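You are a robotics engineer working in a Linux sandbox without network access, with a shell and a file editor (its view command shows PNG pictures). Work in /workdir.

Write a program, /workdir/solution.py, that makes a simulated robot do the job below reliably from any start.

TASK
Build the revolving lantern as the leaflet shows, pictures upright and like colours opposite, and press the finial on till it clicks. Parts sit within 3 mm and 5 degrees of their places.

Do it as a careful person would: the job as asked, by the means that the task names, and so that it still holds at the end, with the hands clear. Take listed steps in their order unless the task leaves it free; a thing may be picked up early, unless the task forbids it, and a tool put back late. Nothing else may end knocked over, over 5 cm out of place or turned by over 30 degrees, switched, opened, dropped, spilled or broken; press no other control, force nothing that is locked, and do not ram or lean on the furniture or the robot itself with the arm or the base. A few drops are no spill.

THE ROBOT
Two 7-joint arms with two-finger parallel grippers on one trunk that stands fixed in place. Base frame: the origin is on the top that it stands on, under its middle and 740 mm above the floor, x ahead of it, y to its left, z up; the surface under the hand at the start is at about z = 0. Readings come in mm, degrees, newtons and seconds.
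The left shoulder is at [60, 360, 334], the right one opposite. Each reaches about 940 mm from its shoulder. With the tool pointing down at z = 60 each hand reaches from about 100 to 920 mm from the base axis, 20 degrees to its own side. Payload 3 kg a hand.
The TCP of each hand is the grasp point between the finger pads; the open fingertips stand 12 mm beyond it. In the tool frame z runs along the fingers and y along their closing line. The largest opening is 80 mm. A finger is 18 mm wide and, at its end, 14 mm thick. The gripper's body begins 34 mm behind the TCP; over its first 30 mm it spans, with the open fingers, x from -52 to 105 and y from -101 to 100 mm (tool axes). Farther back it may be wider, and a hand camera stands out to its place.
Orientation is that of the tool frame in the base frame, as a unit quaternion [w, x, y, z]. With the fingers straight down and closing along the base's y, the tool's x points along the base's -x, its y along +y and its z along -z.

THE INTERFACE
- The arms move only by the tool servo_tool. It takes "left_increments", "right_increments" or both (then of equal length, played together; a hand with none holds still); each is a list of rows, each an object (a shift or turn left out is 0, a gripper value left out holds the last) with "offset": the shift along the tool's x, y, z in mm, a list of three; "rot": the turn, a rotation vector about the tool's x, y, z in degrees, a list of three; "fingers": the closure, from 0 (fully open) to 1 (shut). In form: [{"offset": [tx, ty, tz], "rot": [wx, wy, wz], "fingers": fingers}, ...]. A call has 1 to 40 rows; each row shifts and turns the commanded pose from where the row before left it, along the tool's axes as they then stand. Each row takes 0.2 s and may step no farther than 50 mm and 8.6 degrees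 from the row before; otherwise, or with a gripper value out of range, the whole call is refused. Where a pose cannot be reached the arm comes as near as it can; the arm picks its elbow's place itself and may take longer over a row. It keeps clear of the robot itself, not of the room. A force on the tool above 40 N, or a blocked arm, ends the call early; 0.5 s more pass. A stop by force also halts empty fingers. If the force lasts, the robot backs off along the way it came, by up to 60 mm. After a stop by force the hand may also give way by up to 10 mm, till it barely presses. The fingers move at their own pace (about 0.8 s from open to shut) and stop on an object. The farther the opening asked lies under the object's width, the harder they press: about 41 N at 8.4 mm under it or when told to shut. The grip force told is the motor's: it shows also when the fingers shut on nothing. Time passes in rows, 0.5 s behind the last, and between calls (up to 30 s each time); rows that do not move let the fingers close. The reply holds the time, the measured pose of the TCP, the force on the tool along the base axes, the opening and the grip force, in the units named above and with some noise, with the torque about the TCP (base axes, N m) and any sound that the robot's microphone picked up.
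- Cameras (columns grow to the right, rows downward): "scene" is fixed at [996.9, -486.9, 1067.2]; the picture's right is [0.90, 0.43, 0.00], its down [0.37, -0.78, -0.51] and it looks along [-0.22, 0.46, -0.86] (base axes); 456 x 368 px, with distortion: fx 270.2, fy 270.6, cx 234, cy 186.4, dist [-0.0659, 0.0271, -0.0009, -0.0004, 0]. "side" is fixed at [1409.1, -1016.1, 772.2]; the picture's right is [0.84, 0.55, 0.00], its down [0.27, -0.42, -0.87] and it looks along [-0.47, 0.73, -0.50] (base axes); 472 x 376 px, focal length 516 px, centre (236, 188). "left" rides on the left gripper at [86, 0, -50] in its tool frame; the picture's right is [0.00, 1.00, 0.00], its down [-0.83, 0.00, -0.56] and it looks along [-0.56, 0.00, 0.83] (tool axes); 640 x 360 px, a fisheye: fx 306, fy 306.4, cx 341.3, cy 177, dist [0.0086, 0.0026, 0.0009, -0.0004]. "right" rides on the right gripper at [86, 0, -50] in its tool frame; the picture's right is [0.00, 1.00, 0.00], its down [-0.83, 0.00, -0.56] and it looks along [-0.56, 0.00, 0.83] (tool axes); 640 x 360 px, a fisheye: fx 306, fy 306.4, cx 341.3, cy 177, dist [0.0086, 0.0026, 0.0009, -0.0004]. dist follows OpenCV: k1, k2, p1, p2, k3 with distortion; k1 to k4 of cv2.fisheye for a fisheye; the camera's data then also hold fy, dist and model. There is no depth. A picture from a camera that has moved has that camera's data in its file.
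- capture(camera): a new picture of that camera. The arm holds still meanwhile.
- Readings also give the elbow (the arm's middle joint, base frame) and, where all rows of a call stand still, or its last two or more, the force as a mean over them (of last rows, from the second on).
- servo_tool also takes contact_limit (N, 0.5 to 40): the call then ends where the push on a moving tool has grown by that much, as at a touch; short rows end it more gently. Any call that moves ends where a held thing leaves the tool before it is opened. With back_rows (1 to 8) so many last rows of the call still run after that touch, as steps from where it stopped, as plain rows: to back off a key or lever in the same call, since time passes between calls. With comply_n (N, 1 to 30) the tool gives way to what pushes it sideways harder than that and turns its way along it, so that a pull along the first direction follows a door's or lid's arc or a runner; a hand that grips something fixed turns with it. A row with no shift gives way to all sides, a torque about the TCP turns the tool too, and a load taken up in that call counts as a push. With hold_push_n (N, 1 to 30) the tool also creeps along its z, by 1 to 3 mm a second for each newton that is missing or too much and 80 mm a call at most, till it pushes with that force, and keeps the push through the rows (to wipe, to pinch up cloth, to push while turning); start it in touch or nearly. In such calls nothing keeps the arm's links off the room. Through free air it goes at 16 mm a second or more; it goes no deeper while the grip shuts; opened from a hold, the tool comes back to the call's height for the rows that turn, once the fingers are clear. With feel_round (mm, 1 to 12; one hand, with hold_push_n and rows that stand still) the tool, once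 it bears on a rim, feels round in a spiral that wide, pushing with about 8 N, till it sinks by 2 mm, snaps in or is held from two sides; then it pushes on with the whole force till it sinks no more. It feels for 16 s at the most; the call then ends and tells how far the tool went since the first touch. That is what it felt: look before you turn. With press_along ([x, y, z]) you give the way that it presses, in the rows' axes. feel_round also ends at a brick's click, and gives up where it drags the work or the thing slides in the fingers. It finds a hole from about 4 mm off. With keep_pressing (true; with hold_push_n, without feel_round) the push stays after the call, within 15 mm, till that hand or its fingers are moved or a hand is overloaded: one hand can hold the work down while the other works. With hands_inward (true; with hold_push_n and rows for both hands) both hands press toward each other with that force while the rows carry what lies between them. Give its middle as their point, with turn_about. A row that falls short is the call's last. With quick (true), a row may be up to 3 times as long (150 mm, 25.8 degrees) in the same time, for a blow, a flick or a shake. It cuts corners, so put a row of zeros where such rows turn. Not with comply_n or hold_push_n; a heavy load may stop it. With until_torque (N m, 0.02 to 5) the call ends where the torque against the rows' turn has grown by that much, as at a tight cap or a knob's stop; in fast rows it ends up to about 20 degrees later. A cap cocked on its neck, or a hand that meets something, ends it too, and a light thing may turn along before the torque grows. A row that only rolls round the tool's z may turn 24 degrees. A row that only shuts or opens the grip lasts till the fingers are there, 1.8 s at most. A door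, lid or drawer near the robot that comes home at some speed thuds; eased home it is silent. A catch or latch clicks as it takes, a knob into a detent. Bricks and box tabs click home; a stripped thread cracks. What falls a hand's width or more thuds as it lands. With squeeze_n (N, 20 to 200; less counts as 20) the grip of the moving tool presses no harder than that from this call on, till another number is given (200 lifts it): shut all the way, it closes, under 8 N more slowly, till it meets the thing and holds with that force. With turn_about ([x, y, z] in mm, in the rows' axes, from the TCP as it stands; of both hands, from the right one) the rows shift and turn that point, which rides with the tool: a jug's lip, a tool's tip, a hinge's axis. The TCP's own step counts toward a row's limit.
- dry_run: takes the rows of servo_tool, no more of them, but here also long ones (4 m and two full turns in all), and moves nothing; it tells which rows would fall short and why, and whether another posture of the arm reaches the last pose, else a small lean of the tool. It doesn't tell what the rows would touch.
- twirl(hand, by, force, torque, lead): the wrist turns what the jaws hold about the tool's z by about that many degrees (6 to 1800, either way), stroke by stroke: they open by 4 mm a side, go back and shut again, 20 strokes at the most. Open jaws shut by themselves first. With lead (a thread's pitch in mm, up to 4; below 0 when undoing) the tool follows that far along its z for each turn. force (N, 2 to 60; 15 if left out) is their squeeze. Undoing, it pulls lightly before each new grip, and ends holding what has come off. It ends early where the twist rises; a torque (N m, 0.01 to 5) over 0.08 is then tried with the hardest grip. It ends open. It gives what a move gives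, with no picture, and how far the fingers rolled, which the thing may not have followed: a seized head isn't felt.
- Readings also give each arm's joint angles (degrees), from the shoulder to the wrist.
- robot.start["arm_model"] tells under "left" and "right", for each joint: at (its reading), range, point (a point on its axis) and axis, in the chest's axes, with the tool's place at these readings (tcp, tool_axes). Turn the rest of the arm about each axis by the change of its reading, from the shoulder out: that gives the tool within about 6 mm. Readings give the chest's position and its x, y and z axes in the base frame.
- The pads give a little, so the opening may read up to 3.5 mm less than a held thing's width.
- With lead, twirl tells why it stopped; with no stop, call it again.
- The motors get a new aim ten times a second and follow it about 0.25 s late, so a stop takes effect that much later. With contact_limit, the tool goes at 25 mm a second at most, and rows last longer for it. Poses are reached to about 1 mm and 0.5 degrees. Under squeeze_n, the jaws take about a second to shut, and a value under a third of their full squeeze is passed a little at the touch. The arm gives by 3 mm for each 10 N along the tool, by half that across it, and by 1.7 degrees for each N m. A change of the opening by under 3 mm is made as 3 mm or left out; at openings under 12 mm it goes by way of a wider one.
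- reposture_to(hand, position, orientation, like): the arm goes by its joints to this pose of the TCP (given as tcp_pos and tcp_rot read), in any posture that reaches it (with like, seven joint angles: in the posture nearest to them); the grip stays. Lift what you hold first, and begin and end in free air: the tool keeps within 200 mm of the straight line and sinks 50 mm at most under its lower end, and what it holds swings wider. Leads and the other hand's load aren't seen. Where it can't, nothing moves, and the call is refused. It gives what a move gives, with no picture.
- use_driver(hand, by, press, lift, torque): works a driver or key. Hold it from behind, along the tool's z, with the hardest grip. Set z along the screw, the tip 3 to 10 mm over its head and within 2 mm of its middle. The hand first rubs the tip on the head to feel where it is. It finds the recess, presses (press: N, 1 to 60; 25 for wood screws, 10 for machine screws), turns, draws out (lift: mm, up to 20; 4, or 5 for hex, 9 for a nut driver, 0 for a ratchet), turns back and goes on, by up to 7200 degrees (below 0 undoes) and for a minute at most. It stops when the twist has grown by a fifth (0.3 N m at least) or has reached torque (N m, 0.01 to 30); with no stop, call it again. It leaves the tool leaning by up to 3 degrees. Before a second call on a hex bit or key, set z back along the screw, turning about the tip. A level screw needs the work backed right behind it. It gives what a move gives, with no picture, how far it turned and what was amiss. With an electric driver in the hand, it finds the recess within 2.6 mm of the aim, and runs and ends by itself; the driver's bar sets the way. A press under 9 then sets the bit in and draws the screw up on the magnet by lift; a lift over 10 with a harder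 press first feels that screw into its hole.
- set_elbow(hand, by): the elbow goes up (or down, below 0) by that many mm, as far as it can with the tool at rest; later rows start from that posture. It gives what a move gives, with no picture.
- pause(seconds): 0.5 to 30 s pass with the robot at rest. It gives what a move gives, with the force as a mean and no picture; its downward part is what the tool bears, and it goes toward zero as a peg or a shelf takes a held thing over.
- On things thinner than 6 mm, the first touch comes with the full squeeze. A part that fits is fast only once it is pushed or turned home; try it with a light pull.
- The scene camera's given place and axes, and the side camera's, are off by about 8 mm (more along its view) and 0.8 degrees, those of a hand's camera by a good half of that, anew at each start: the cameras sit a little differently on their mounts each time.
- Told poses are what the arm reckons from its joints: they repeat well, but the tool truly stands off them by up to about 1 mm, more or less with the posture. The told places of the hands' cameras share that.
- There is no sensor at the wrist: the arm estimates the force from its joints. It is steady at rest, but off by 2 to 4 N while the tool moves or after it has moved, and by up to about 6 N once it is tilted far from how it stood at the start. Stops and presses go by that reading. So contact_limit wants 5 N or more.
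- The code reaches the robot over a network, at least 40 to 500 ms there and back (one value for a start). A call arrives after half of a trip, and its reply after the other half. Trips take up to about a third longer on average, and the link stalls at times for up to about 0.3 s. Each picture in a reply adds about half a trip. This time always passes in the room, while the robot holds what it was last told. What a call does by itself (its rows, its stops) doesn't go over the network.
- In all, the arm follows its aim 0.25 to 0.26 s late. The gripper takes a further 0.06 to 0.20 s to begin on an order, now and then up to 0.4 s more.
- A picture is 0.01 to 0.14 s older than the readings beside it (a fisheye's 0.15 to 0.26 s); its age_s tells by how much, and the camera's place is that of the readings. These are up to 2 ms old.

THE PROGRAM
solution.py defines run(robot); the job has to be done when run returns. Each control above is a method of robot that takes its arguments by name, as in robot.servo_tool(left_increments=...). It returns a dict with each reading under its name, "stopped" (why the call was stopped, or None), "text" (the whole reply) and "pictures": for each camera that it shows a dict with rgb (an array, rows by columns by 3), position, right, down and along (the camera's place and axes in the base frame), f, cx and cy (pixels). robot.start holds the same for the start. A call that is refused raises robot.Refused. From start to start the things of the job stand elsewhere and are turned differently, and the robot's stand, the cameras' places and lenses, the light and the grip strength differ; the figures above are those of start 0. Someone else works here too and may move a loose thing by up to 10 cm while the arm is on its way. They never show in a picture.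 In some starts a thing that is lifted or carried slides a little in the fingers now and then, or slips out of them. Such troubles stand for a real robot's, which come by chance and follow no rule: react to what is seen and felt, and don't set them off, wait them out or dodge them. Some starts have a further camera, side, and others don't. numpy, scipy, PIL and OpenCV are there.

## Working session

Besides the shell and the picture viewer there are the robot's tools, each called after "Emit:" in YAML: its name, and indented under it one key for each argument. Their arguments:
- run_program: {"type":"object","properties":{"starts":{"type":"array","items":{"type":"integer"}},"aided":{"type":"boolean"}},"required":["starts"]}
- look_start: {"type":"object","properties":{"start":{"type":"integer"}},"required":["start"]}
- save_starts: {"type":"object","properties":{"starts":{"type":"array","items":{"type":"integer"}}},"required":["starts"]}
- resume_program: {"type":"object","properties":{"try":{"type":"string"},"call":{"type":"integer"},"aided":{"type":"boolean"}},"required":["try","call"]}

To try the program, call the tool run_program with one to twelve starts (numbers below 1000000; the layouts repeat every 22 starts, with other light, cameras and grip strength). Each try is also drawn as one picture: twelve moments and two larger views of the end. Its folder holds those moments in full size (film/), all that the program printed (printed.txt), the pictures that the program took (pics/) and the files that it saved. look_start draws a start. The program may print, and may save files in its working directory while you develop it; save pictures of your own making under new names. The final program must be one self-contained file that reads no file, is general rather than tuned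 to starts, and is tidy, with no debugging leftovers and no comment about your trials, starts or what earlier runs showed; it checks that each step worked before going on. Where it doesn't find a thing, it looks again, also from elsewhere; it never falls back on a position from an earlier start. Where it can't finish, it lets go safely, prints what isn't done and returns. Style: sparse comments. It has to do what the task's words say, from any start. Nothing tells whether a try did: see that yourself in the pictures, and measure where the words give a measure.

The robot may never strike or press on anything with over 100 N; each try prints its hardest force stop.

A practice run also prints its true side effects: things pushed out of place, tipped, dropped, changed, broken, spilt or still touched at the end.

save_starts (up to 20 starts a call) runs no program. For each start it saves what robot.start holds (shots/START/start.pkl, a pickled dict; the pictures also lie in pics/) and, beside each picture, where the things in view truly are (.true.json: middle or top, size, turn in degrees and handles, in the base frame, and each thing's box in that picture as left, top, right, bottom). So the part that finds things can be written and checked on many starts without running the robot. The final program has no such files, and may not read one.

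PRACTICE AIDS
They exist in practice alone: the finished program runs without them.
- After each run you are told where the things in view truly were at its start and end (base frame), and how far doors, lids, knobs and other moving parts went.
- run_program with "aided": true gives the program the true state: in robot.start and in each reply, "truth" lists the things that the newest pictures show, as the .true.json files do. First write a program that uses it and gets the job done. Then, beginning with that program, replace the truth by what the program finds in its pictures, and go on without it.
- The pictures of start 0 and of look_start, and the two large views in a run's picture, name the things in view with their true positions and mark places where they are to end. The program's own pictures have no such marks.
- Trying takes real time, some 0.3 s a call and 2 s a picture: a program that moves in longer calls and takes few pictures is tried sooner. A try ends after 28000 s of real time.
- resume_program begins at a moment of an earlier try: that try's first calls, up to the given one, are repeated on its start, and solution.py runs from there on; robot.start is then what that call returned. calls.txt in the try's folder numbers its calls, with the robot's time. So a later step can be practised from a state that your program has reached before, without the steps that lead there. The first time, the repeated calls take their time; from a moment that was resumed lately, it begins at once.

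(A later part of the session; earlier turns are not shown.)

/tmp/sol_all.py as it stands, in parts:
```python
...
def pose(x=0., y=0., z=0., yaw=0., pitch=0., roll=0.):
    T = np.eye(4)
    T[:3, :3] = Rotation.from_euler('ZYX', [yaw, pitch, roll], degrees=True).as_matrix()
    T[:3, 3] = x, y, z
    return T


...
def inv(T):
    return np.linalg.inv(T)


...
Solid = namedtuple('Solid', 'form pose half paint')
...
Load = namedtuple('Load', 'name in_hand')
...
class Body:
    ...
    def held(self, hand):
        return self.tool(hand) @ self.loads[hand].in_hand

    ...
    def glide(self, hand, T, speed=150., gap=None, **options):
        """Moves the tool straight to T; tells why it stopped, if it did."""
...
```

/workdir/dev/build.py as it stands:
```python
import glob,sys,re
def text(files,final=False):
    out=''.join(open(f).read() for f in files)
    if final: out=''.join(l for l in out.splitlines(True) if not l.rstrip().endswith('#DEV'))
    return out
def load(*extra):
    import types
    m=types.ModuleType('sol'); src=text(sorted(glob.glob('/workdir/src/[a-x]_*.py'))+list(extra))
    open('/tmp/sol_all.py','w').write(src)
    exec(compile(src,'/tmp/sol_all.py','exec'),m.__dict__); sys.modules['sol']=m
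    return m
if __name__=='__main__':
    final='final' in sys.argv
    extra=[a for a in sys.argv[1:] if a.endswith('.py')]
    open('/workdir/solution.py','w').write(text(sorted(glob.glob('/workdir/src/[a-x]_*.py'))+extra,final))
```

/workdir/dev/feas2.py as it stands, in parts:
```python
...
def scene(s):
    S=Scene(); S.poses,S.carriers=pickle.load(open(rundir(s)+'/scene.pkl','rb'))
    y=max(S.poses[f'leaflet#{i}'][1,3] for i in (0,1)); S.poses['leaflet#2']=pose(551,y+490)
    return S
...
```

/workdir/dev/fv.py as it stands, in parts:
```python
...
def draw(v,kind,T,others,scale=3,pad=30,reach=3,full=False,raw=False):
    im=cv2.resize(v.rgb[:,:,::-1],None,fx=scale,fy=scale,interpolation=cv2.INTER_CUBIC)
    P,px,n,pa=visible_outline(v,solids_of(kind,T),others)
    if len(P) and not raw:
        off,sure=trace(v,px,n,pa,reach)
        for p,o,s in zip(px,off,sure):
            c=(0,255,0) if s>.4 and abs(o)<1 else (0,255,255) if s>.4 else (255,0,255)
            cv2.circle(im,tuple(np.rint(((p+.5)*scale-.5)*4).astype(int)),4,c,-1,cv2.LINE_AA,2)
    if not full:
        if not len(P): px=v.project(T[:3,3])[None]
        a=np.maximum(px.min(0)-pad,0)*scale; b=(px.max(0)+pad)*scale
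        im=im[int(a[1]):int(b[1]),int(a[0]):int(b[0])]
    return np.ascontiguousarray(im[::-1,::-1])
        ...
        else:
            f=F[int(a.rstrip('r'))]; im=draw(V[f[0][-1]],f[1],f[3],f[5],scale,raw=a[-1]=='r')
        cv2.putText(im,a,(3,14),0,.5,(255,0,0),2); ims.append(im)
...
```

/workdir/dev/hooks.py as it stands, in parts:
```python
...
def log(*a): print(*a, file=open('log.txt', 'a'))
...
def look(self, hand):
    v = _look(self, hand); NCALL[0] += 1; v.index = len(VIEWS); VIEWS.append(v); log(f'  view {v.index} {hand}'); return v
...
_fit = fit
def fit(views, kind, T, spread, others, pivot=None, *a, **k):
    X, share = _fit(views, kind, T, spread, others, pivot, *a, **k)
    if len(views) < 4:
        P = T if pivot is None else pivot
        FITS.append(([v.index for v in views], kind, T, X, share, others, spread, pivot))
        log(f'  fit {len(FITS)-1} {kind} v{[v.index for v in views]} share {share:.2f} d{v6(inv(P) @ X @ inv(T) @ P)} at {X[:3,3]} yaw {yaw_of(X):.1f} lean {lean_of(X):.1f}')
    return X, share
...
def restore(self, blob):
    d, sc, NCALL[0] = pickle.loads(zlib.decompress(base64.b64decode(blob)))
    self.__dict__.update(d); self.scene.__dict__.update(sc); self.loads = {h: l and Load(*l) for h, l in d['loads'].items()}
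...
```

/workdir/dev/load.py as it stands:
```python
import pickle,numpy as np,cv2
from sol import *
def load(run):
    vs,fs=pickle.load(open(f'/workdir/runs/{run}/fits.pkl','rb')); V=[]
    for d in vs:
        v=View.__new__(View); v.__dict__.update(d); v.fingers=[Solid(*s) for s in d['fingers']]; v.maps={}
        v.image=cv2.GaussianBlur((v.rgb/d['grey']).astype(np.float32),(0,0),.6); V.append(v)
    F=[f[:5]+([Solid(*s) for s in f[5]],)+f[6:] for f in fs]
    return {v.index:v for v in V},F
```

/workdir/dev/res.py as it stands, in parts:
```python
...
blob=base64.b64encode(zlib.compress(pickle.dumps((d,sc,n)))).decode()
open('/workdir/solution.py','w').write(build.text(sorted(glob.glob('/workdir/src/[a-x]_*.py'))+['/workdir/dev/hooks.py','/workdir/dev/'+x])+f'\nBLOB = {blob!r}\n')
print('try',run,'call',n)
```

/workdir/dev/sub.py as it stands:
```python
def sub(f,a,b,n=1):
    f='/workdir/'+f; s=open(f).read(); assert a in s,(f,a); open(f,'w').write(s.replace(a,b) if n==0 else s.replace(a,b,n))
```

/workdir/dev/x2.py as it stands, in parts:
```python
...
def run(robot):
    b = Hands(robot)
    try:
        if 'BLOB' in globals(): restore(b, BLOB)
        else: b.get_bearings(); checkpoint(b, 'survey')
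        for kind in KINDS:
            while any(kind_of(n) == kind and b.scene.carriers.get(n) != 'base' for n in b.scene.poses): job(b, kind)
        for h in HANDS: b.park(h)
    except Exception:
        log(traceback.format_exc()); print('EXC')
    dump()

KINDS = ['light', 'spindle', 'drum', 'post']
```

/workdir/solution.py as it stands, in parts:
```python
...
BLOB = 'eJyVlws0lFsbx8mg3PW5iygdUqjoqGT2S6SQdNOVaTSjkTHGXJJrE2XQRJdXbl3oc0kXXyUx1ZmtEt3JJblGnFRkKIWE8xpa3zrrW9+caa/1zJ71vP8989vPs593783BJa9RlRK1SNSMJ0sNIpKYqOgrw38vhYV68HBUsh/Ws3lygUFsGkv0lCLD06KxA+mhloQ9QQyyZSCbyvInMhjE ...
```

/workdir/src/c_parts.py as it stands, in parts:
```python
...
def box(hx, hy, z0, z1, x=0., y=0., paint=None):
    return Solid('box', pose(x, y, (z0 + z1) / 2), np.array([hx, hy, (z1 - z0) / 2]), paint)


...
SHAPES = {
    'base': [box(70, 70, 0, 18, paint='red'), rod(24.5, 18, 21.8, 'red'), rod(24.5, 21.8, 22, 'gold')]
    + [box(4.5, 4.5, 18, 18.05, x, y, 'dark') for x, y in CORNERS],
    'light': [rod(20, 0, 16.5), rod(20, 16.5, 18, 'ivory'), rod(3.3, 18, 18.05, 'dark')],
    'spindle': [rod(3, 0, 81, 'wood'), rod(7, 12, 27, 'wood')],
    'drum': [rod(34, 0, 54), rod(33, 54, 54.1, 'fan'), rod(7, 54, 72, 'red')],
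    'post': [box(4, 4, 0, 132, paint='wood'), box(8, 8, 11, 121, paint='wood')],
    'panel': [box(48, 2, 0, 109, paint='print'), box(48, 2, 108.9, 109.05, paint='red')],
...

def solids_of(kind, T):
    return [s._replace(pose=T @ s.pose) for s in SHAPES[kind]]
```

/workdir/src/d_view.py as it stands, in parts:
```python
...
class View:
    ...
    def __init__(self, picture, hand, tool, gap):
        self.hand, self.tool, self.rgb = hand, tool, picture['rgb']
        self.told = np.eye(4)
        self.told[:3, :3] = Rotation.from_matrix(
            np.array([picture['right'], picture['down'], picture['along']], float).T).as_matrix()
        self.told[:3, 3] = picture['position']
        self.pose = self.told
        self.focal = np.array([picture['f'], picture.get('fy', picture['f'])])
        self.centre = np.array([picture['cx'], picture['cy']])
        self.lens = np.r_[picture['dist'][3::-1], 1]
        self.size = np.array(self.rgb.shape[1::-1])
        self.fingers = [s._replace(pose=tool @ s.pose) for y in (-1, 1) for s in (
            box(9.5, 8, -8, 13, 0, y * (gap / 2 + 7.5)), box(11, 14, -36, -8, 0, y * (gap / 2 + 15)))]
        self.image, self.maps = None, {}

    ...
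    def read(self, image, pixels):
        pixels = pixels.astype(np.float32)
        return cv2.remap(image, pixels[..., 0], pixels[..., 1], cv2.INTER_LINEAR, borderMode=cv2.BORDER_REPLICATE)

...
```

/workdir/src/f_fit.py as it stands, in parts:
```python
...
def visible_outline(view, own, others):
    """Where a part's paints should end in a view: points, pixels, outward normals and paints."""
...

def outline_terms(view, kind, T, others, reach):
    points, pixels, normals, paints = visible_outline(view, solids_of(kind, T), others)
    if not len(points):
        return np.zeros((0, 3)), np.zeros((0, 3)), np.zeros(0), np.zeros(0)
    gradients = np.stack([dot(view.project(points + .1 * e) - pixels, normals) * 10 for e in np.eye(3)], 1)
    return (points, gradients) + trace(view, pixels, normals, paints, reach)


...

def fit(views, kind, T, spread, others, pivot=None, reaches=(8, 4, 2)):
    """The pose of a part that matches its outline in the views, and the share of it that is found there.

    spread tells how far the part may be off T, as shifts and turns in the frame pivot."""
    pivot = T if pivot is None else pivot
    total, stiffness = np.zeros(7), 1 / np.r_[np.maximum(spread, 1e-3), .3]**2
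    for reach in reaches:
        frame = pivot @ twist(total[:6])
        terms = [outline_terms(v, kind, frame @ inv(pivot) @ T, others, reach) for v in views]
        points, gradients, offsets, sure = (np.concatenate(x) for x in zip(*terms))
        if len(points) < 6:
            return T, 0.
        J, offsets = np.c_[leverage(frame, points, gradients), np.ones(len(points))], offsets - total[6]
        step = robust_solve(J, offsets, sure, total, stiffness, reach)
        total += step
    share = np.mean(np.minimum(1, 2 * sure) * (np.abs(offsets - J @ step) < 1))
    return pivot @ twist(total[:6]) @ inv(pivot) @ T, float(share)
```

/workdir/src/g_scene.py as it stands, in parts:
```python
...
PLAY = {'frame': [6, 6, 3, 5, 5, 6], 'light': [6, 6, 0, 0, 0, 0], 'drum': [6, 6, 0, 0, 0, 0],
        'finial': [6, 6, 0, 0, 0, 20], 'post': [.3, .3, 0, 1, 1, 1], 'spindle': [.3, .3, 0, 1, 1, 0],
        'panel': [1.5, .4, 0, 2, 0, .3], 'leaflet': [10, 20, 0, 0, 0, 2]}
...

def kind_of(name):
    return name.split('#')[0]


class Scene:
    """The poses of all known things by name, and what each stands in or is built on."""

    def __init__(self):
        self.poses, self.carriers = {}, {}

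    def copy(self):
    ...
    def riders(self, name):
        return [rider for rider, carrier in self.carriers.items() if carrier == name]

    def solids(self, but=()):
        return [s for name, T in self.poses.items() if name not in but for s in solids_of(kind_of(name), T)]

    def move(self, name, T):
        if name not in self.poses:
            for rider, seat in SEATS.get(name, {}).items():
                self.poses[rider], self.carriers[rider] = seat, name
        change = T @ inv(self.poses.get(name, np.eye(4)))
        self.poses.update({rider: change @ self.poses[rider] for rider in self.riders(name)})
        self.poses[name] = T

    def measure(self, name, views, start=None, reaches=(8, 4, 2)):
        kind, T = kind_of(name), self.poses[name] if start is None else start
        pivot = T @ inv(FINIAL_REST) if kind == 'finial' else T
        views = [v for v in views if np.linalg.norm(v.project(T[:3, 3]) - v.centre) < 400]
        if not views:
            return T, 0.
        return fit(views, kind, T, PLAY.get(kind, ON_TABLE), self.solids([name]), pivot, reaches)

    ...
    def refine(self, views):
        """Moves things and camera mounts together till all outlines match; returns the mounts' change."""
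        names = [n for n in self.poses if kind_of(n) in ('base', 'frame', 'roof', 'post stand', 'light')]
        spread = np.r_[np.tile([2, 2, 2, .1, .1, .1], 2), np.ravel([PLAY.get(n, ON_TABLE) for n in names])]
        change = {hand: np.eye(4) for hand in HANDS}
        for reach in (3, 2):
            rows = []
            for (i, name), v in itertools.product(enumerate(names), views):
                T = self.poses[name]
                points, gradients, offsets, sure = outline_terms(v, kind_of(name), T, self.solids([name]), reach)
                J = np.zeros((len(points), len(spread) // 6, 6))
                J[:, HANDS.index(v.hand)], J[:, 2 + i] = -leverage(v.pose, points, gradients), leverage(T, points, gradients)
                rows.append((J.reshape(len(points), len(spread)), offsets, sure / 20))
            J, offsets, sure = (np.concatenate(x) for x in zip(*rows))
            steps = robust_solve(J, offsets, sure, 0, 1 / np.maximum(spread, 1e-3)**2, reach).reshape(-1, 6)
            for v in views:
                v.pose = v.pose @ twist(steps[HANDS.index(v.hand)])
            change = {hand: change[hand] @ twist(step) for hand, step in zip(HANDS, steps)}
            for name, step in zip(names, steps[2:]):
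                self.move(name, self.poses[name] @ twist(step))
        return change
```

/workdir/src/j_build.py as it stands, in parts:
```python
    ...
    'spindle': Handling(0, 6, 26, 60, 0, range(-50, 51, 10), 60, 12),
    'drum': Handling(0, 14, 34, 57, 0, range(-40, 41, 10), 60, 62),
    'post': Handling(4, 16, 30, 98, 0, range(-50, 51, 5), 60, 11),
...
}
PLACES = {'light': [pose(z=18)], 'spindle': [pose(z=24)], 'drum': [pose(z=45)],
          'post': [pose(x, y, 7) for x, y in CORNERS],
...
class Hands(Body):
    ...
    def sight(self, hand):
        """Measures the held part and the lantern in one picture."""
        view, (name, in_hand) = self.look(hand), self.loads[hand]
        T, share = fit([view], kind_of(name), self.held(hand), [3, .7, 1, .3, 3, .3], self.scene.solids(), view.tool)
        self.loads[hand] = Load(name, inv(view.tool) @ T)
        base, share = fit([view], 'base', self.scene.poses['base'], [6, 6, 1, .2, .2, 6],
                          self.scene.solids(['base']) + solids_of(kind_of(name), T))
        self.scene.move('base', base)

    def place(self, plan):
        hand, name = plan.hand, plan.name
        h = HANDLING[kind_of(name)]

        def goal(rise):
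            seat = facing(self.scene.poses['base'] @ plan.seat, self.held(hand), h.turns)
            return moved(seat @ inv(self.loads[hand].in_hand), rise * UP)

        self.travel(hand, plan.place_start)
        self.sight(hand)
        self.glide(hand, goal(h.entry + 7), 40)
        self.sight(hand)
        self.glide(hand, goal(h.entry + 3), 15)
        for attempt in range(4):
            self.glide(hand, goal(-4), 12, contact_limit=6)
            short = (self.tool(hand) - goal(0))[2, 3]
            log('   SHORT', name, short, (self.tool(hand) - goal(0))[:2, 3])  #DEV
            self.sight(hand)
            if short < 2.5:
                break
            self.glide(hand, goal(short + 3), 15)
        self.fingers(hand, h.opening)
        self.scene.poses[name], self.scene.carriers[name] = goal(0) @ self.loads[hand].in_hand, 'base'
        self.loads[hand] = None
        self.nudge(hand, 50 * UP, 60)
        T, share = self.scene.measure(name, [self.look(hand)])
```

Emit:
resume_program:
  try: "012_start5"
  call: 64

```text
start 5: the program ran to its end; ended at 378 s after 164 calls; force stops 0; side effects: none; picture: runs/013_start5/film.png
truly, at the start (base frame, mm): lantern base middle [715.0, -62.0, 11.0], turned 99.0 degrees; lantern light middle [836.0, 76.0, 9.0], turned -2.0 degrees; spindle middle [734.0, 82.0, 47.0], turned 84.0 degrees; paper drum middle [853.0, 189.0, 36.0], turned 49.0 degrees; grooved post middle [738.0, 122.0, 73.0], turned 84.0 degrees; grooved post middle [742.0, 162.0, 73.0], turned 84.0 degrees; grooved post middle [746.0, 202.0, 73.0], turned 84.0 degrees; grooved post middle [750.0, 242.0, 73.0], turned 84.0 degrees; yellow lantern panel middle [846.0, 363.0, 63.0], turned 80.0 degrees; pink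 lantern panel middle [813.0, 369.0, 63.0], turned 80.0 degrees; yellow lantern panel middle [776.0, 376.0, 63.0], turned 80.0 degrees; pink lantern panel middle [738.0, 382.0, 63.0], turned 80.0 degrees; top frame middle [800.0, -457.0, 18.0], turned 33.0 degrees; lantern roof middle [821.0, -245.0, 31.0], turned 123.0 degrees; finial middle [854.0, -28.0, 9.0], turned -72.0 degrees; lantern leaflet middle [545.0, -424.0, 133.0], turned 89.0 degrees
truly, at the end (base frame, mm): lantern base middle [716.0, -62.0, 11.0], turned 99.0 degrees; lantern light middle [717.0, -61.0, 27.0], turned -40.0 degrees; spindle middle [717.0, -61.0, 65.0], turned 54.0 degrees; paper drum middle [716.0, -61.0, 87.0], turned 58.0 degrees; grooved post middle [778.0, -105.0, 73.0], turned 99.0 degrees; grooved post middle [673.0, -122.0, 73.0], turned -171.0 degrees; grooved post middle [656.0, -18.0, 73.0], turned 100.0 degrees; grooved post middle [760.0, -1.0, 73.0], turned 99.0 degrees; yellow lantern panel middle [846.0, 363.0, 63.0], turned 80.0 degrees; pink lantern panel middle [813.0, 369.0, 63.0], turned 80.0 degrees; yellow lantern panel middle [776.0, 376.0, 63.0], turned 80.0 degrees; pink lantern panel middle [738.0, 382.0, 63.0], turned 80.0 degrees; top frame middle [800.0, -457.0, 18.0], turned 33.0 degrees; lantern roof middle [821.0, -245.0, 31.0], turned 123.0 degrees; finial middle [854.0, -28.0, 9.0], turned -72.0 degrees; lantern leaflet middle [545.0, -424.0, 133.0], turned 89.0 degrees
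```

```bash
cd /workdir; cat > dev/lg.sh <<'E'
#!/bin/bash
# short log: no pauses/repos/plain servos
sed -n "${2:-1,\$}p" /workdir/runs/$1/log.txt | grep -v -E "\] (pause|repos)|^  view|servo .  p" | sed -e 's/the force on the tool changed.*//' -e "s/'contact_limit'/cl/" | cut -c1-190
E
chmod +x dev/lg.sh; dev/lg.sh 013_start5; head -3 runs/013_start5/calls.txt; tail -1 runs/013_start5/calls.txt
```

```text
PLANS [('spindle', 'right', np.float64(0.68))] 0.6
JOB spindle right 0.6800177936499213 grip [  0.     0.    74.89 -19.6  148.89   5.25] tilt 30.0 seat [ 0.  0. 24.]
  fit 0 post stand v[0] share 0.99 d[ 0.08 -0.49 -0.   -0.   -0.   -0.04] at [742.48 162.27  -0.  ] yaw 84.3 lean 0.0
  fit 1 spindle v[0] share 0.42 d[-0.   -0.01 -0.    0.19 -0.    0.  ] at [734.5   82.68   6.  ] yaw 84.3 lean 0.4
  [72 147.2] servo r {cl: 8} p[734.   83.1  82.1] F[-0.5  0.8  1. ] M[-0.08 -0.01 -0.08] g26.4  
== held_spindle call 75 t 151.9
  fit 2 spindle v[1] share 0.83 d[ 1.12 -0.1   0.56 -0.11 -3.03  0.06] at [715.49 -58.26  62.67] yaw 54.0 lean 2.7
  fit 3 base v[1] share 0.93 d[ 0.62 -0.6   1.08 -0.08 -0.05 -0.04] at [715.23 -61.92   0.18] yaw 9.1 lean 0.2
  fit 4 spindle v[2] share 0.69 d[-1.95  0.08 -1.24 -0.03  3.44  0.01] at [714.52 -65.25  44.55] yaw 53.7 lean 3.6
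  fit 5 base v[2] share 0.89 d[-0.11  0.01  0.26 -0.01  0.    0.03] at [715.12 -61.92   0.45] yaw 9.1 lean 0.2
  [83 163.5] servo r {cl: 6} p[715.4 -61.4 100.5] F[-1.4 -1.2  1. ] M[ 0.02 -0.13 -0.08] g5.1 stopped in row 9 (right hand): 
   SHORT spindle 0.4978864444681079 [0.09 1.04]
  fit 6 spindle v[3] share 0.78 d[ 0.58 -0.06 -0.04 -0.07 -0.23  0.04] at [715.19 -61.32  24.69] yaw 53.7 lean 0.2
  fit 7 base v[3] share 0.87 d[-0.08  0.08 -0.02  0.01 -0.04 -0.06] at [715.03 -61.85   0.43] yaw 9.0 lean 0.2
  fit 8 spindle v[4] share 0.77 d[ 0.12  0.04  0.   -0.25  0.3  -0.  ] at [715.08 -61.66  24.43] yaw 53.7 lean 0.6
== spindle call 88 t 170.1
PLANS [('drum', 'left', np.float64(0.67))] 0.4
JOB drum left 0.6721197854979857 grip [  0.     0.    70.38 176.5  -23.24  15.44] tilt 9.999999999999972 seat [ 0.  0. 45.]
  fit 9 drum v[5] share 0.80 d[-0.62  0.12 -0.   -0.   -0.   -0.  ] at [852.34 189.72  -0.  ] yaw -0.0 lean 0.0
  [96 183.4] servo l {cl: 8} p[852.9 190.1  70.3] F[0.2 0.1 0.1] M[0.03 0.   0.08] g33.9  
== held_drum call 99 t 188.2
  fit 10 drum v[6] share 0.72 d[ 0.41  0.07 -0.14 -0.06 -0.15 -0.01] at [715.12 -61.71 138.21] yaw 8.5 lean 0.1
  fit 11 base v[6] share 0.91 d[-0.12  0.36 -1.36 -0.01  0.04  0.11] at [714.85 -61.52  -0.93] yaw 9.1 lean 0.2
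  fit 12 drum v[7] share 0.73 d[-0.19 -0.19 -0.06 -0.02 -0.12 -0.  ] at [714.4  -61.71 112.93] yaw 8.5 lean 0.2
  fit 13 base v[7] share 0.91 d[-0.41 -0.03 -0.13  0.01 -0.01  0.01] at [714.45 -61.62  -1.07] yaw 9.1 lean 0.2
  [107 203.6] servo l {cl: 6} p[715.5 -61.6 121.1] F[-0.3  0.8  1.3] M[-0.17  0.1  -0.05] g13.2 stopped in row 28 (left hand): 
   SHORT drum 7.301083899191141 [ 0.78 -0.21]
  fit 14 drum v[8] share 0.75 d[ 0.06  0.14 -0.13  0.02 -0.05  0.  ] at [715.26 -61.72  51.48] yaw 8.5 lean 0.2
  fit 15 base v[8] share 0.95 d[ 0.35 -0.01  0.42  0.03 -0.01 -0.03] at [714.81 -61.58  -0.64] yaw 9.1 lean 0.2
  [111 208.6] servo l {cl: 6} p[715.4 -61.6 121.1] F[-1.4  0.5  0.4] M[-0.1  -0.08 -0.03] g13.2 stopped in row 5 (left hand): 
   SHORT drum 7.016865186486058 [ 0.36 -0.33]
  fit 16 drum v[9] share 0.76 d[-0.09 -0.02  0.2   0.04  0.01  0.01] at [714.67 -61.42  51.27] yaw 8.5 lean 0.5
  fit 17 base v[9] share 0.98 d[-0.03 -0.02 -0.24  0.02  0.    0.01] at [714.78 -61.6   -0.88] yaw 9.1 lean 0.1
  [115 213.5] servo l {cl: 6} p[715.  -61.8 121.1] F[-1.   0.3  0.6] M[-0.09 -0.12 -0.01] g13.2 stopped in row 5 (left hand): 
   SHORT drum 7.044919060481703 [-0.08 -0.44]
  fit 18 drum v[10] share 0.74 d[ 0.35  0.17 -0.07  0.01 -0.05  0.  ] at [714.77 -62.13  51.3 ] yaw 8.5 lean 0.2
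  fit 19 base v[10] share 0.96 d[ 0.06 -0.04  0.17  0.02  0.02 -0.  ] at [714.84 -61.63  -0.71] yaw 9.1 lean 0.1
  [119 218.5] servo l {cl: 6} p[715.9 -61.2 121.1] F[-0.2  1.6 -0.2] M[-0.26  0.07 -0.02] g13.2 stopped in row 5 (left hand): 
   SHORT drum 7.00820895803318 [1.01 0.02]
  fit 20 drum v[11] share 0.74 d[-0.36 -0.04  0.07  0.02  0.03  0.  ] at [715.6  -61.38  51.26] yaw 8.5 lean 0.2
  fit 21 base v[11] share 0.95 d[-0.05 -0.02 -0.08  0.01  0.   -0.01] at [714.8  -61.65  -0.79] yaw 9.1 lean 0.1
  fit 22 drum v[12] share 0.24 d[-3.81  1.17  0.   -0.   -0.    0.  ] at [710.93 -60.98  44.22] yaw 8.5 lean 0.1
== drum call 125 t 226.1
PLANS [('post#3', 'left', np.float64(0.78)), ('post#3', 'left', np.float64(0.82)), ('post#3', 'left', np.float64(0.77)), ('post#0', 'right', np.float64(0.64))] 0.8
JOB post#0 right 0.6442558488395327 grip [  0.     0.   112.99   0.   145.    -0.  ] tilt 35.0 seat [ 53. -53.   7.]
  fit 23 post stand v[13] share 0.99 d[ 0.08  0.07 -0.   -0.    0.    0.03] at [742.41 162.36  -0.  ] yaw 84.3 lean 0.0
  fit 24 post v[13] share 0.85 d[ 0.01  0.    0.   -0.12  0.23  0.16] at [738.47 122.57   7.  ] yaw 84.5 lean 0.4
  [133 240.2] servo r {cl: 8} p[738.3 123.5 119.5] F[0.  0.4 0.4] M[-0.14  0.   -0.08] g29.9  
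== held_post0 call 136 t 244.9
  fit 25 post v[14] share 0.86 d[-0.11 -0.03 -0.4   0.06  0.12 -0.02] at [ 775.5  -106.1    47.79] yaw 99.2 lean 0.4
  fit 26 base v[14] share 0.94 d[ 0.55 -0.27  0.54 -0.02 -0.12 -0.16] at [715.38 -61.83  -0.25] yaw 9.0 lean 0.1
  fit 27 post v[15] share 0.89 d[ 0.25  0.02  0.13  0.02 -0.   -0.  ] at [ 776.55 -106.     24.73] yaw 99.2 lean 0.2
  fit 28 base v[15] share 0.91 d[-0.07 -0.11  0.13 -0.01 -0.1   0.08] at [715.33 -61.94  -0.12] yaw 9.0 lean 0.2
  [144 255.8] servo r {cl: 6} p[ 776.2 -105.3  120. ] F[ 1.3 -0.3  0.9] M[-0.07  0.22  0.15] g16.1 stopped in row 8 (right hand): 
   SHORT post#0 0.45187921252546914 [ 0.65 -0.07]
  fit 29 post v[16] share 0.92 d[-0.33 -0.11 -0.08 -0.06  0.05  0.04] at [ 776.86 -105.93    7.79] yaw 99.2 lean 0.3
  fit 30 base v[16] share 0.90 d[ 0.28 -0.01  0.28 -0.05 -0.07  0.19] at [715.61 -61.9    0.16] yaw 9.2 lean 0.2
  fit 31 post v[17] share 0.87 d[-0.03 -0.24 -0.    0.43 -0.56 -0.12] at [ 776.63 -105.7     7.47] yaw 99.1 lean 0.5
== post0 call 149 t 262.2
PLANS [('post#3', 'left', np.float64(0.79)), ('post#3', 'left', np.float64(0.8)), ('post#3', 'left', np.float64(0.79))] 0.6
JOB post#3 left 0.7868123595641626 grip [   0.      0.    110.74 -179.83   -0.      7.85] tilt 4.999999999999915 seat [53. 53.  7.]
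  fit 32 post stand v[18] share 0.97 d[ 0.12  0.81 -0.   -0.    0.    0.05] at [741.62 162.56  -0.  ] yaw 84.4 lean 0.0
  fit 33 post v[18] share 0.00 d[ 0.  0.  0. -0. -0.  0.] at [749.45 242.18   7.  ] yaw 84.3 lean 0.2
  [157 275.2] servo l {cl: 8} p[749.6 242.1 118.2] F[-0.9  0.6  0.1] M[-0.1 -0.1  0.1] g30.1  
== held_post3 call 160 t 279.7
  fit 34 post v[19] share 0.85 d[ 0.03  0.36  0.61 -0.06 -0.14  0.05] at [759.77  -1.84  47.5 ] yaw 99.2 lean 0.5
  fit 35 base v[19] share 0.78 d[ 0.07  0.11 -0.88 -0.01 -0.02  0.27] at [715.66 -61.78  -0.72] yaw 9.5 lean 0.3
  fit 36 post v[20] share 0.80 d[-0.03 -0.24  0.26  0.02 -0.3  -0.02] at [759.7   -1.19  23.65] yaw 99.8 lean 0.8
  fit 37 base v[20] share 0.78 d[-0.16 -0.25  0.    0.02  0.01 -0.09] at [715.55 -62.06  -0.72] yaw 9.4 lean 0.2
  [170 293.9] servo l {cl: 6} p[758.2  -1.3 117.6] F[-0.6  1.4  0.8] M[-0.06 -0.04 -0.08] g16.1 stopped in row 8 (left hand): 
   SHORT post#3 -0.5054256954602891 [-0.36 -0.24]
  fit 38 post v[21] share 0.79 d[ 0.03  0.24 -0.06  0.05  1.19  0.01] at [758.56   0.87   5.91] yaw 99.3 lean 1.0
  fit 39 base v[21] share 0.85 d[-0.22  0.16 -0.12  0.02  0.02  0.17] at [715.31 -61.94  -0.84] yaw 9.6 lean 0.2
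  fit 40 post v[22] share 0.93 d[ 0.03  0.04  0.    0.32  0.08 -0.05] at [758.69  -0.83   6.22] yaw 99.5 lean 0.2
== post3 call 175 t 300.4
PLANS [('post#2', 'left', np.float64(0.8)), ('post#2', 'left', np.float64(0.81))] 0.4
JOB post#2 left 0.8029514012818184 grip [   0.      0.    110.74 -179.83   -0.      7.85] tilt 4.999999999999915 seat [-53.  53.   7.]
  fit 41 post stand v[23] share 1.00 d[-1.   -0.09 -0.   -0.   -0.   -0.02] at [741.61 161.55  -0.  ] yaw 84.4 lean 0.0
  fit 42 post v[23] share 0.00 d[-0. -0.  0. -0.  0.  0.] at [745.52 201.31   7.  ] yaw 84.4 lean 0.4
  [182 309.9] servo l {cl: 8} p[746.4 200.6 117.8] F[-1.2  1.   0.2] M[-0.11 -0.07 -0.06] g29.9  
== held_post2 call 185 t 314.4
  fit 43 post v[24] share 0.86 d[ 0.83 -0.46  0.39 -0.1  -0.24 -0.01] at [653.8  -17.18  46.54] yaw 99.6 lean 0.2
  fit 44 base v[24] share 0.74 d[-0.08  0.11 -0.37  0.03  0.1  -0.02] at [715.21 -61.85  -1.21] yaw 9.6 lean 0.1
  fit 45 post v[25] share 0.85 d[ 0.31  0.39  0.28  0.06 -0.07 -0.01] at [654.4  -18.03  23.43] yaw 99.6 lean 0.2
  fit 46 base v[25] share 0.79 d[ 0.26  0.05 -0.04  0.03  0.09 -0.09] at [715.46 -61.75  -1.25] yaw 9.5 lean 0.1
  [195 328.4] servo l {cl: 6} p[655.  -19.1 117.6] F[-0.4  1.1  0.3] M[-0.15  0.   -0.05] g16.1 stopped in row 8 (left hand): 
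   SHORT post#2 0.5293858742386135 [0.56 0.22]
  fit 47 post v[26] share 0.89 d[-0.07  0.08 -0.02 -0.01 -0.07  0.02] at [655.36 -18.15   6.26] yaw 99.6 lean 0.2
  fit 48 base v[26] share 0.86 d[ 0.7  -0.13  0.07  0.03  0.08 -0.09] at [716.17 -61.77  -1.18] yaw 9.4 lean 0.1
  fit 49 post v[27] share 0.90 d[ 0.    0.09  0.    0.06  0.14 -0.19] at [655.16 -18.12   5.87] yaw 99.2 lean 0.2
== post2 call 200 t 334.7
PLANS [('post#1', 'left', np.float64(0.78))] 0.3
JOB post#1 left 0.7778084501170182 grip [   0.      0.    110.74 -124.72  124.72    5.45] tilt 4.999999999999915 seat [-53. -53.   7.]
  fit 50 post stand v[28] share 0.91 d[ 0.68 -0.16 -0.    0.    0.    0.04] at [741.84 162.22  -0.  ] yaw 84.4 lean 0.0
  fit 51 post v[28] share 0.87 d[-0.01 -0.02 -0.    0.35  0.13 -0.08] at [741.85 162.19   7.  ] yaw 84.4 lean 0.5
  [208 346.9] servo l {cl: 8} p[742.8 162.1 117.5] F[-0.9  0.4  0.4] M[-0.01 -0.07 -0.14] g29.9  
== held_post1 call 211 t 351.4
  fit 52 post v[29] share 0.88 d[-2.38 -0.37  1.2  -0.33  0.87  0.07] at [ 672.57 -123.68   45.93] yaw -170.3 lean 0.9
  fit 53 base v[29] share 0.97 d[-0.62  0.54 -0.1   0.01 -0.01 -0.09] at [715.47 -61.34  -1.28] yaw 9.3 lean 0.1
  fit 54 post v[30] share 0.91 d[-2.17 -0.21  0.31  0.13  0.89  0.01] at [ 672.38 -122.08   23.44] yaw -171.0 lean 1.1
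  fit 55 base v[30] share 0.86 d[ 0.35  0.13 -0.02 -0.    0.01  0.04] at [715.8  -61.16  -1.3 ] yaw 9.3 lean 0.1
  [221 367.1] servo l {cl: 6} p[ 671.6 -117.8  117.5] F[-2.6  2.1  5.9] M[ 0.04  0.19 -0.03] g16.1  
   SHORT post#1 -0.294781100155717 [ 0.18 -0.5 ]
  fit 56 post v[31] share 0.90 d[-1.08  0.06  0.15  0.01  0.39  0.04] at [ 672.9  -123.07    5.47] yaw -170.6 lean 0.3
  fit 57 base v[31] share 0.98 d[ 0.46  0.    0.22  0.01 -0.02 -0.  ] at [716.25 -61.08  -1.08] yaw 9.3 lean 0.1
  fit 58 post v[32] share 0.90 d[-0.03  0.04 -0.   -0.25 -0.04 -0.29] at [ 672.58 -122.      6.  ] yaw -171.0 lean 0.3
== post1 call 226 t 373.9
1 1.5 s servo_tool
2 2.9 s servo_tool
3 6.8 s reposture_to
228 378.0 s reposture_to
```

```bash
cd /workdir/dev; python fv.py 013_start5 2 4r 25 27r 36 36r 52 54 54r 58 12 22
```

```text
(no output)
```

View /workdir/view/v.png

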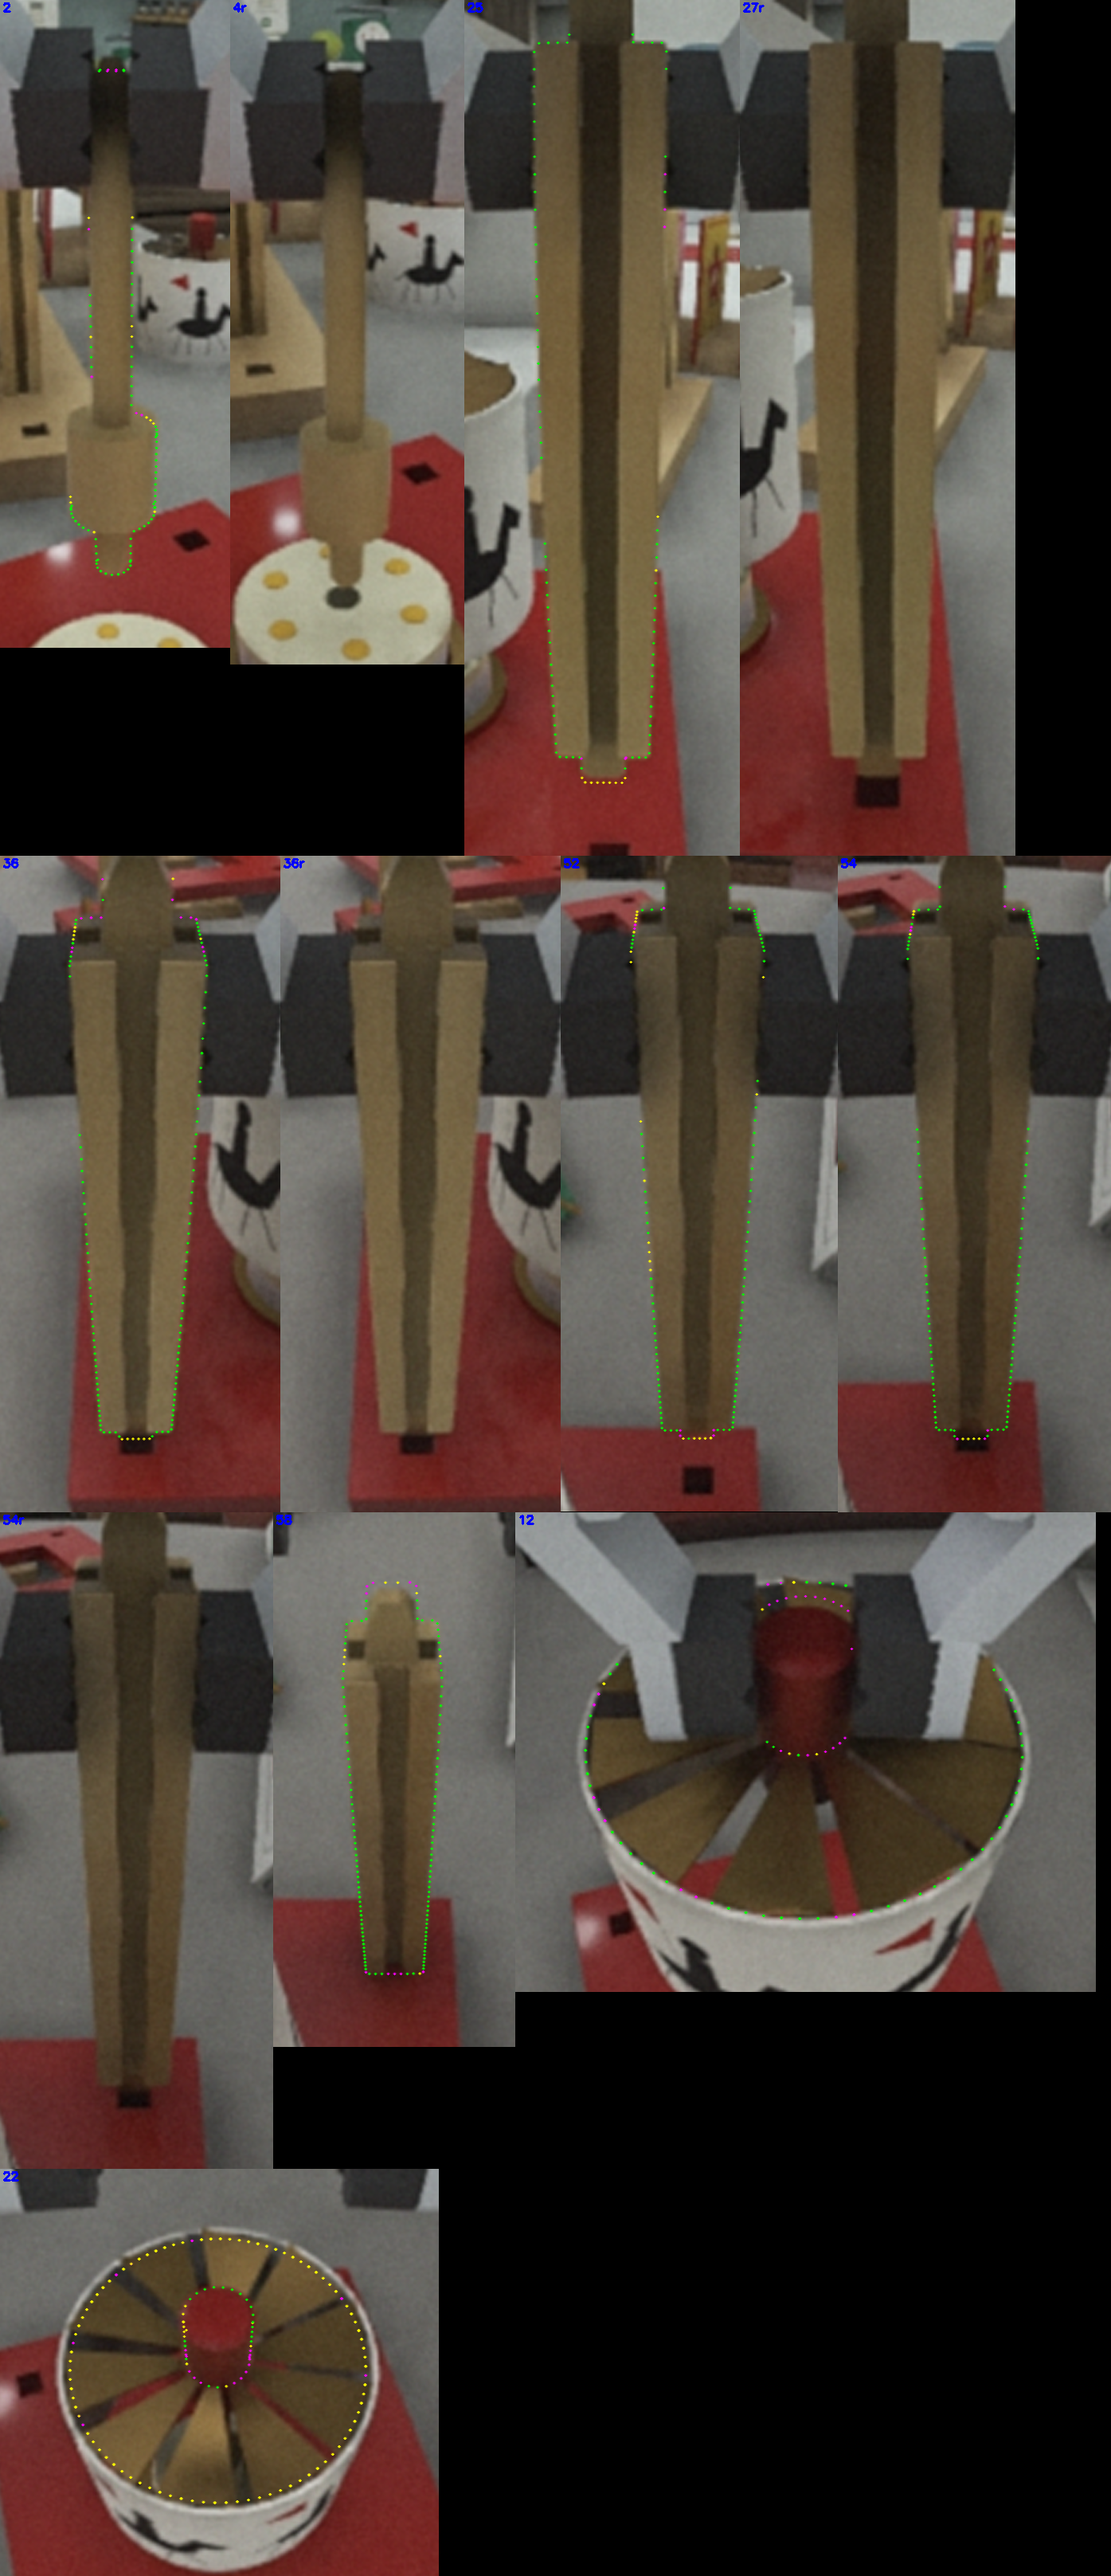

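```bash
cd /workdir/dev; python - <<'E'
from sub import sub
sub('src/c_parts.py',"""'post': [box(4, 4, 0, 132, paint='wood'), box(8, 8, 11, 121, paint='wood')],""","""'post': [box(4, 4, 1, 127, paint='wood'), box(3, 3, 127, 132), box(8, 8, 11, 121, paint='wood')],""")
sub('src/c_parts.py',"""def solids_of(kind, T):
    return [s._replace(pose=T @ s.pose) for s in SHAPES[kind]]""","""def kind_of(name):
    return name.split('#')[0]


def placed(T, solids):
    return [s._replace(pose=T @ s.pose) for s in solids]


def solids_of(name, T):
    return placed(T, SHAPES[kind_of(name)])""")
sub('src/g_scene.py',"""def kind_of(name):
    return name.split('#')[0]


""","")
sub('src/g_scene.py',"solids_of(kind_of(name), T)]","solids_of(name, T)]")
sub('src/d_view.py',"""[s._replace(pose=tool @ s.pose) for y in (-1, 1) for s in (
            box(9.5, 8, -8, 13, 0, y * (gap / 2 + 7.5)), box(11, 14, -36, -8, 0, y * (gap / 2 + 15)))]""","""placed(tool, [s for y in (-1, 1) for s in (
            box(9.5, 8, -8, 13, 0, y * (gap / 2 + 7.5)), box(11, 14, -36, -8, 0, y * (gap / 2 + 15)))])""")
sub('src/f_fit.py',"""def outline_terms(view, kind, T, others, reach):
    points, pixels, normals, paints = visible_outline(view, solids_of(kind, T), others)""","""def outline_terms(view, own, others, reach):
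    points, pixels, normals, paints = visible_outline(view, own, others)""")
sub('src/f_fit.py',"def fit(views, kind, T,","def fit(views, shape, T,")
sub('src/f_fit.py',"outline_terms(v, kind, frame @ inv(pivot) @ T, others, reach)","outline_terms(v, placed(frame @ inv(pivot) @ T, shape), others, reach)")
sub('src/g_scene.py',"fit(views, kind, T, PLAY","fit(views, SHAPES[kind], T, PLAY")
sub('src/g_scene.py',"outline_terms(v, kind_of(name), T, self.solids([name]), reach)","outline_terms(v, solids_of(name, T), self.solids([name]), reach)")
sub('src/j_build.py',"pose(z=45)","pose(z=51)")
sub('src/j_build.py',"range(-40, 41, 10), 60, 62)","range(-40, 41, 10), 60, 54)")
s=open('/workdir/src/j_build.py').read()
a=s.index("        view, (name, in_hand) = self.look"); b=s.index("    def place(")
s=s[:a]+'''        view, (name, in_hand) = self.look(hand), self.loads[hand]
        shape, others = SHAPES[kind_of(name)], self.scene.solids()
        T, share = fit([view], shape, self.held(hand), [.7, .7, .5, .3, .7, .3], others, view.tool, (5, 2))
        slid, better = fit([view], shape, self.held(hand), [4, .7, 4, .3, 5, .3], others, view.tool, (14, 7, 4, 2))
        if better > share + .15:
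            T = slid
            self.loads[hand] = Load(name, inv(view.tool) @ T)
        base = self.scene.poses['base']
        firm = ['base'] + [n for n in self.scene.riders('base') if kind_of(n) in ('post', 'frame')]
        shape = [s for n in firm for s in solids_of(n, inv(base) @ self.scene.poses[n])]
        base, share = fit([view], shape, base, [6, 6, 1, .2, .2, 6], self.scene.solids(firm) + solids_of(name, T))
        self.scene.move('base', base)
        return inv(view.tool) @ T

'''+s[b:]
s=s.replace("seat @ inv(self.loads[hand].in_hand), rise","seat @ inv(in_hand), rise").replace("self.sight(hand)","in_hand = self.sight(hand)").replace("goal(0) @ self.loads[hand].in_hand, 'base'","goal(0) @ in_hand, 'base'")
s=s.replace("""            self.glide(hand, goal(-4), 12, contact_limit=6)""","""            self.glide(hand, goal(-5), 15, contact_limit=6)""")
open('/workdir/src/j_build.py','w').write(s)
sub('dev/hooks.py',"def fit(views, kind, T, spread, others, pivot=None, *a, **k):\n    X, share = _fit(views, kind,","def fit(views, shape, T, spread, others, pivot=None, *a, **k):\n    kind = ([n for n, s in SHAPES.items() if s is shape] + ['lantern'])[0]\n    X, share = _fit(views, shape,")
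sub('dev/hooks.py',"others, spread, pivot))","others, spread, pivot, [tuple(s) for s in shape]))")
sub('dev/fv.py',"visible_outline(v,solids_of(kind,T),others)","visible_outline(v,placed(T,SHAPES[kind] if isinstance(kind,str) else [Solid(*s) for s in kind]),others)")
sub('dev/fv.py',"draw(V[f[0][-1]],f[1],","draw(V[f[0][-1]],f[1] if f[1] in SHAPES else f[8],")
sub('dev/x2.py',"KINDS = ['light', 'spindle', 'drum', 'post']","KINDS = ['light', 'spindle', 'drum', 'post', 'panel', 'frame', 'roof']")
sub('dev/x2.py',"restore(b, BLOB)","restore(b, BLOB); b.scene.poses['drum'] = b.scene.poses['base'] @ pose(z=51)")
E
cd ..; python dev/res.py 013_start5 post1 x2.py
```

```text
try 013_start5 call 226
```

Emit:
resume_program:
  try: "013_start5"
  call: 226

```text
start 5: the program ran to its end; ended at 465 s after 50 calls; force stops 0; side effects: none; picture: runs/014_start5/film.png
truly, at the start (base frame, mm): lantern base middle [715.0, -62.0, 11.0], turned 99.0 degrees; lantern light middle [836.0, 76.0, 9.0], turned -2.0 degrees; spindle middle [734.0, 82.0, 47.0], turned 84.0 degrees; paper drum middle [853.0, 189.0, 36.0], turned 49.0 degrees; grooved post middle [738.0, 122.0, 73.0], turned 84.0 degrees; grooved post middle [742.0, 162.0, 73.0], turned 84.0 degrees; grooved post middle [746.0, 202.0, 73.0], turned 84.0 degrees; grooved post middle [750.0, 242.0, 73.0], turned 84.0 degrees; yellow lantern panel middle [846.0, 363.0, 63.0], turned 80.0 degrees; pink lantern panel middle [813.0, 369.0, 63.0], turned 80.0 degrees; yellow lantern panel middle [776.0, 376.0, 63.0], turned 80.0 degrees; pink lantern panel middle [738.0, 382.0, 63.0], turned 80.0 degrees; top frame middle [800.0, -457.0, 18.0], turned 33.0 degrees; lantern roof middle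 [821.0, -245.0, 31.0], turned 123.0 degrees; finial middle [854.0, -28.0, 9.0], turned -72.0 degrees; lantern leaflet middle [545.0, -424.0, 133.0], turned 89.0 degrees
truly, at the end (base frame, mm): lantern base middle [717.0, -62.0, 11.0], turned 99.0 degrees; lantern light middle [717.0, -61.0, 27.0], turned -40.0 degrees; spindle middle [717.0, -61.0, 65.0], turned 56.0 degrees; paper drum middle [717.0, -62.0, 87.0], turned 61.0 degrees; grooved post middle [778.0, -105.0, 73.0], turned 100.0 degrees; grooved post middle [674.0, -123.0, 73.0], turned -168.0 degrees; grooved post middle [656.0, -18.0, 73.0], turned 100.0 degrees; grooved post middle [761.0, -1.0, 73.0], turned 99.0 degrees; yellow lantern panel middle [853.0, 362.0, 63.0], turned 80.0 degrees; pink lantern panel middle [814.0, 369.0, 63.0], turned 80.0 degrees; yellow lantern panel middle [727.0, -113.0, 73.0], turned -171.0 degrees; pink lantern panel middle [770.0, -53.0, 73.0], turned 100.0 degrees; top frame middle [800.0, -457.0, 18.0], turned 33.0 degrees; lantern roof middle [821.0, -245.0, 31.0], turned 123.0 degrees; finial middle [854.0, -28.0, 9.0], turned -72.0 degrees; post stand middle [742.0, 161.0, 9.0], turned 84.0 degrees
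EXC
```

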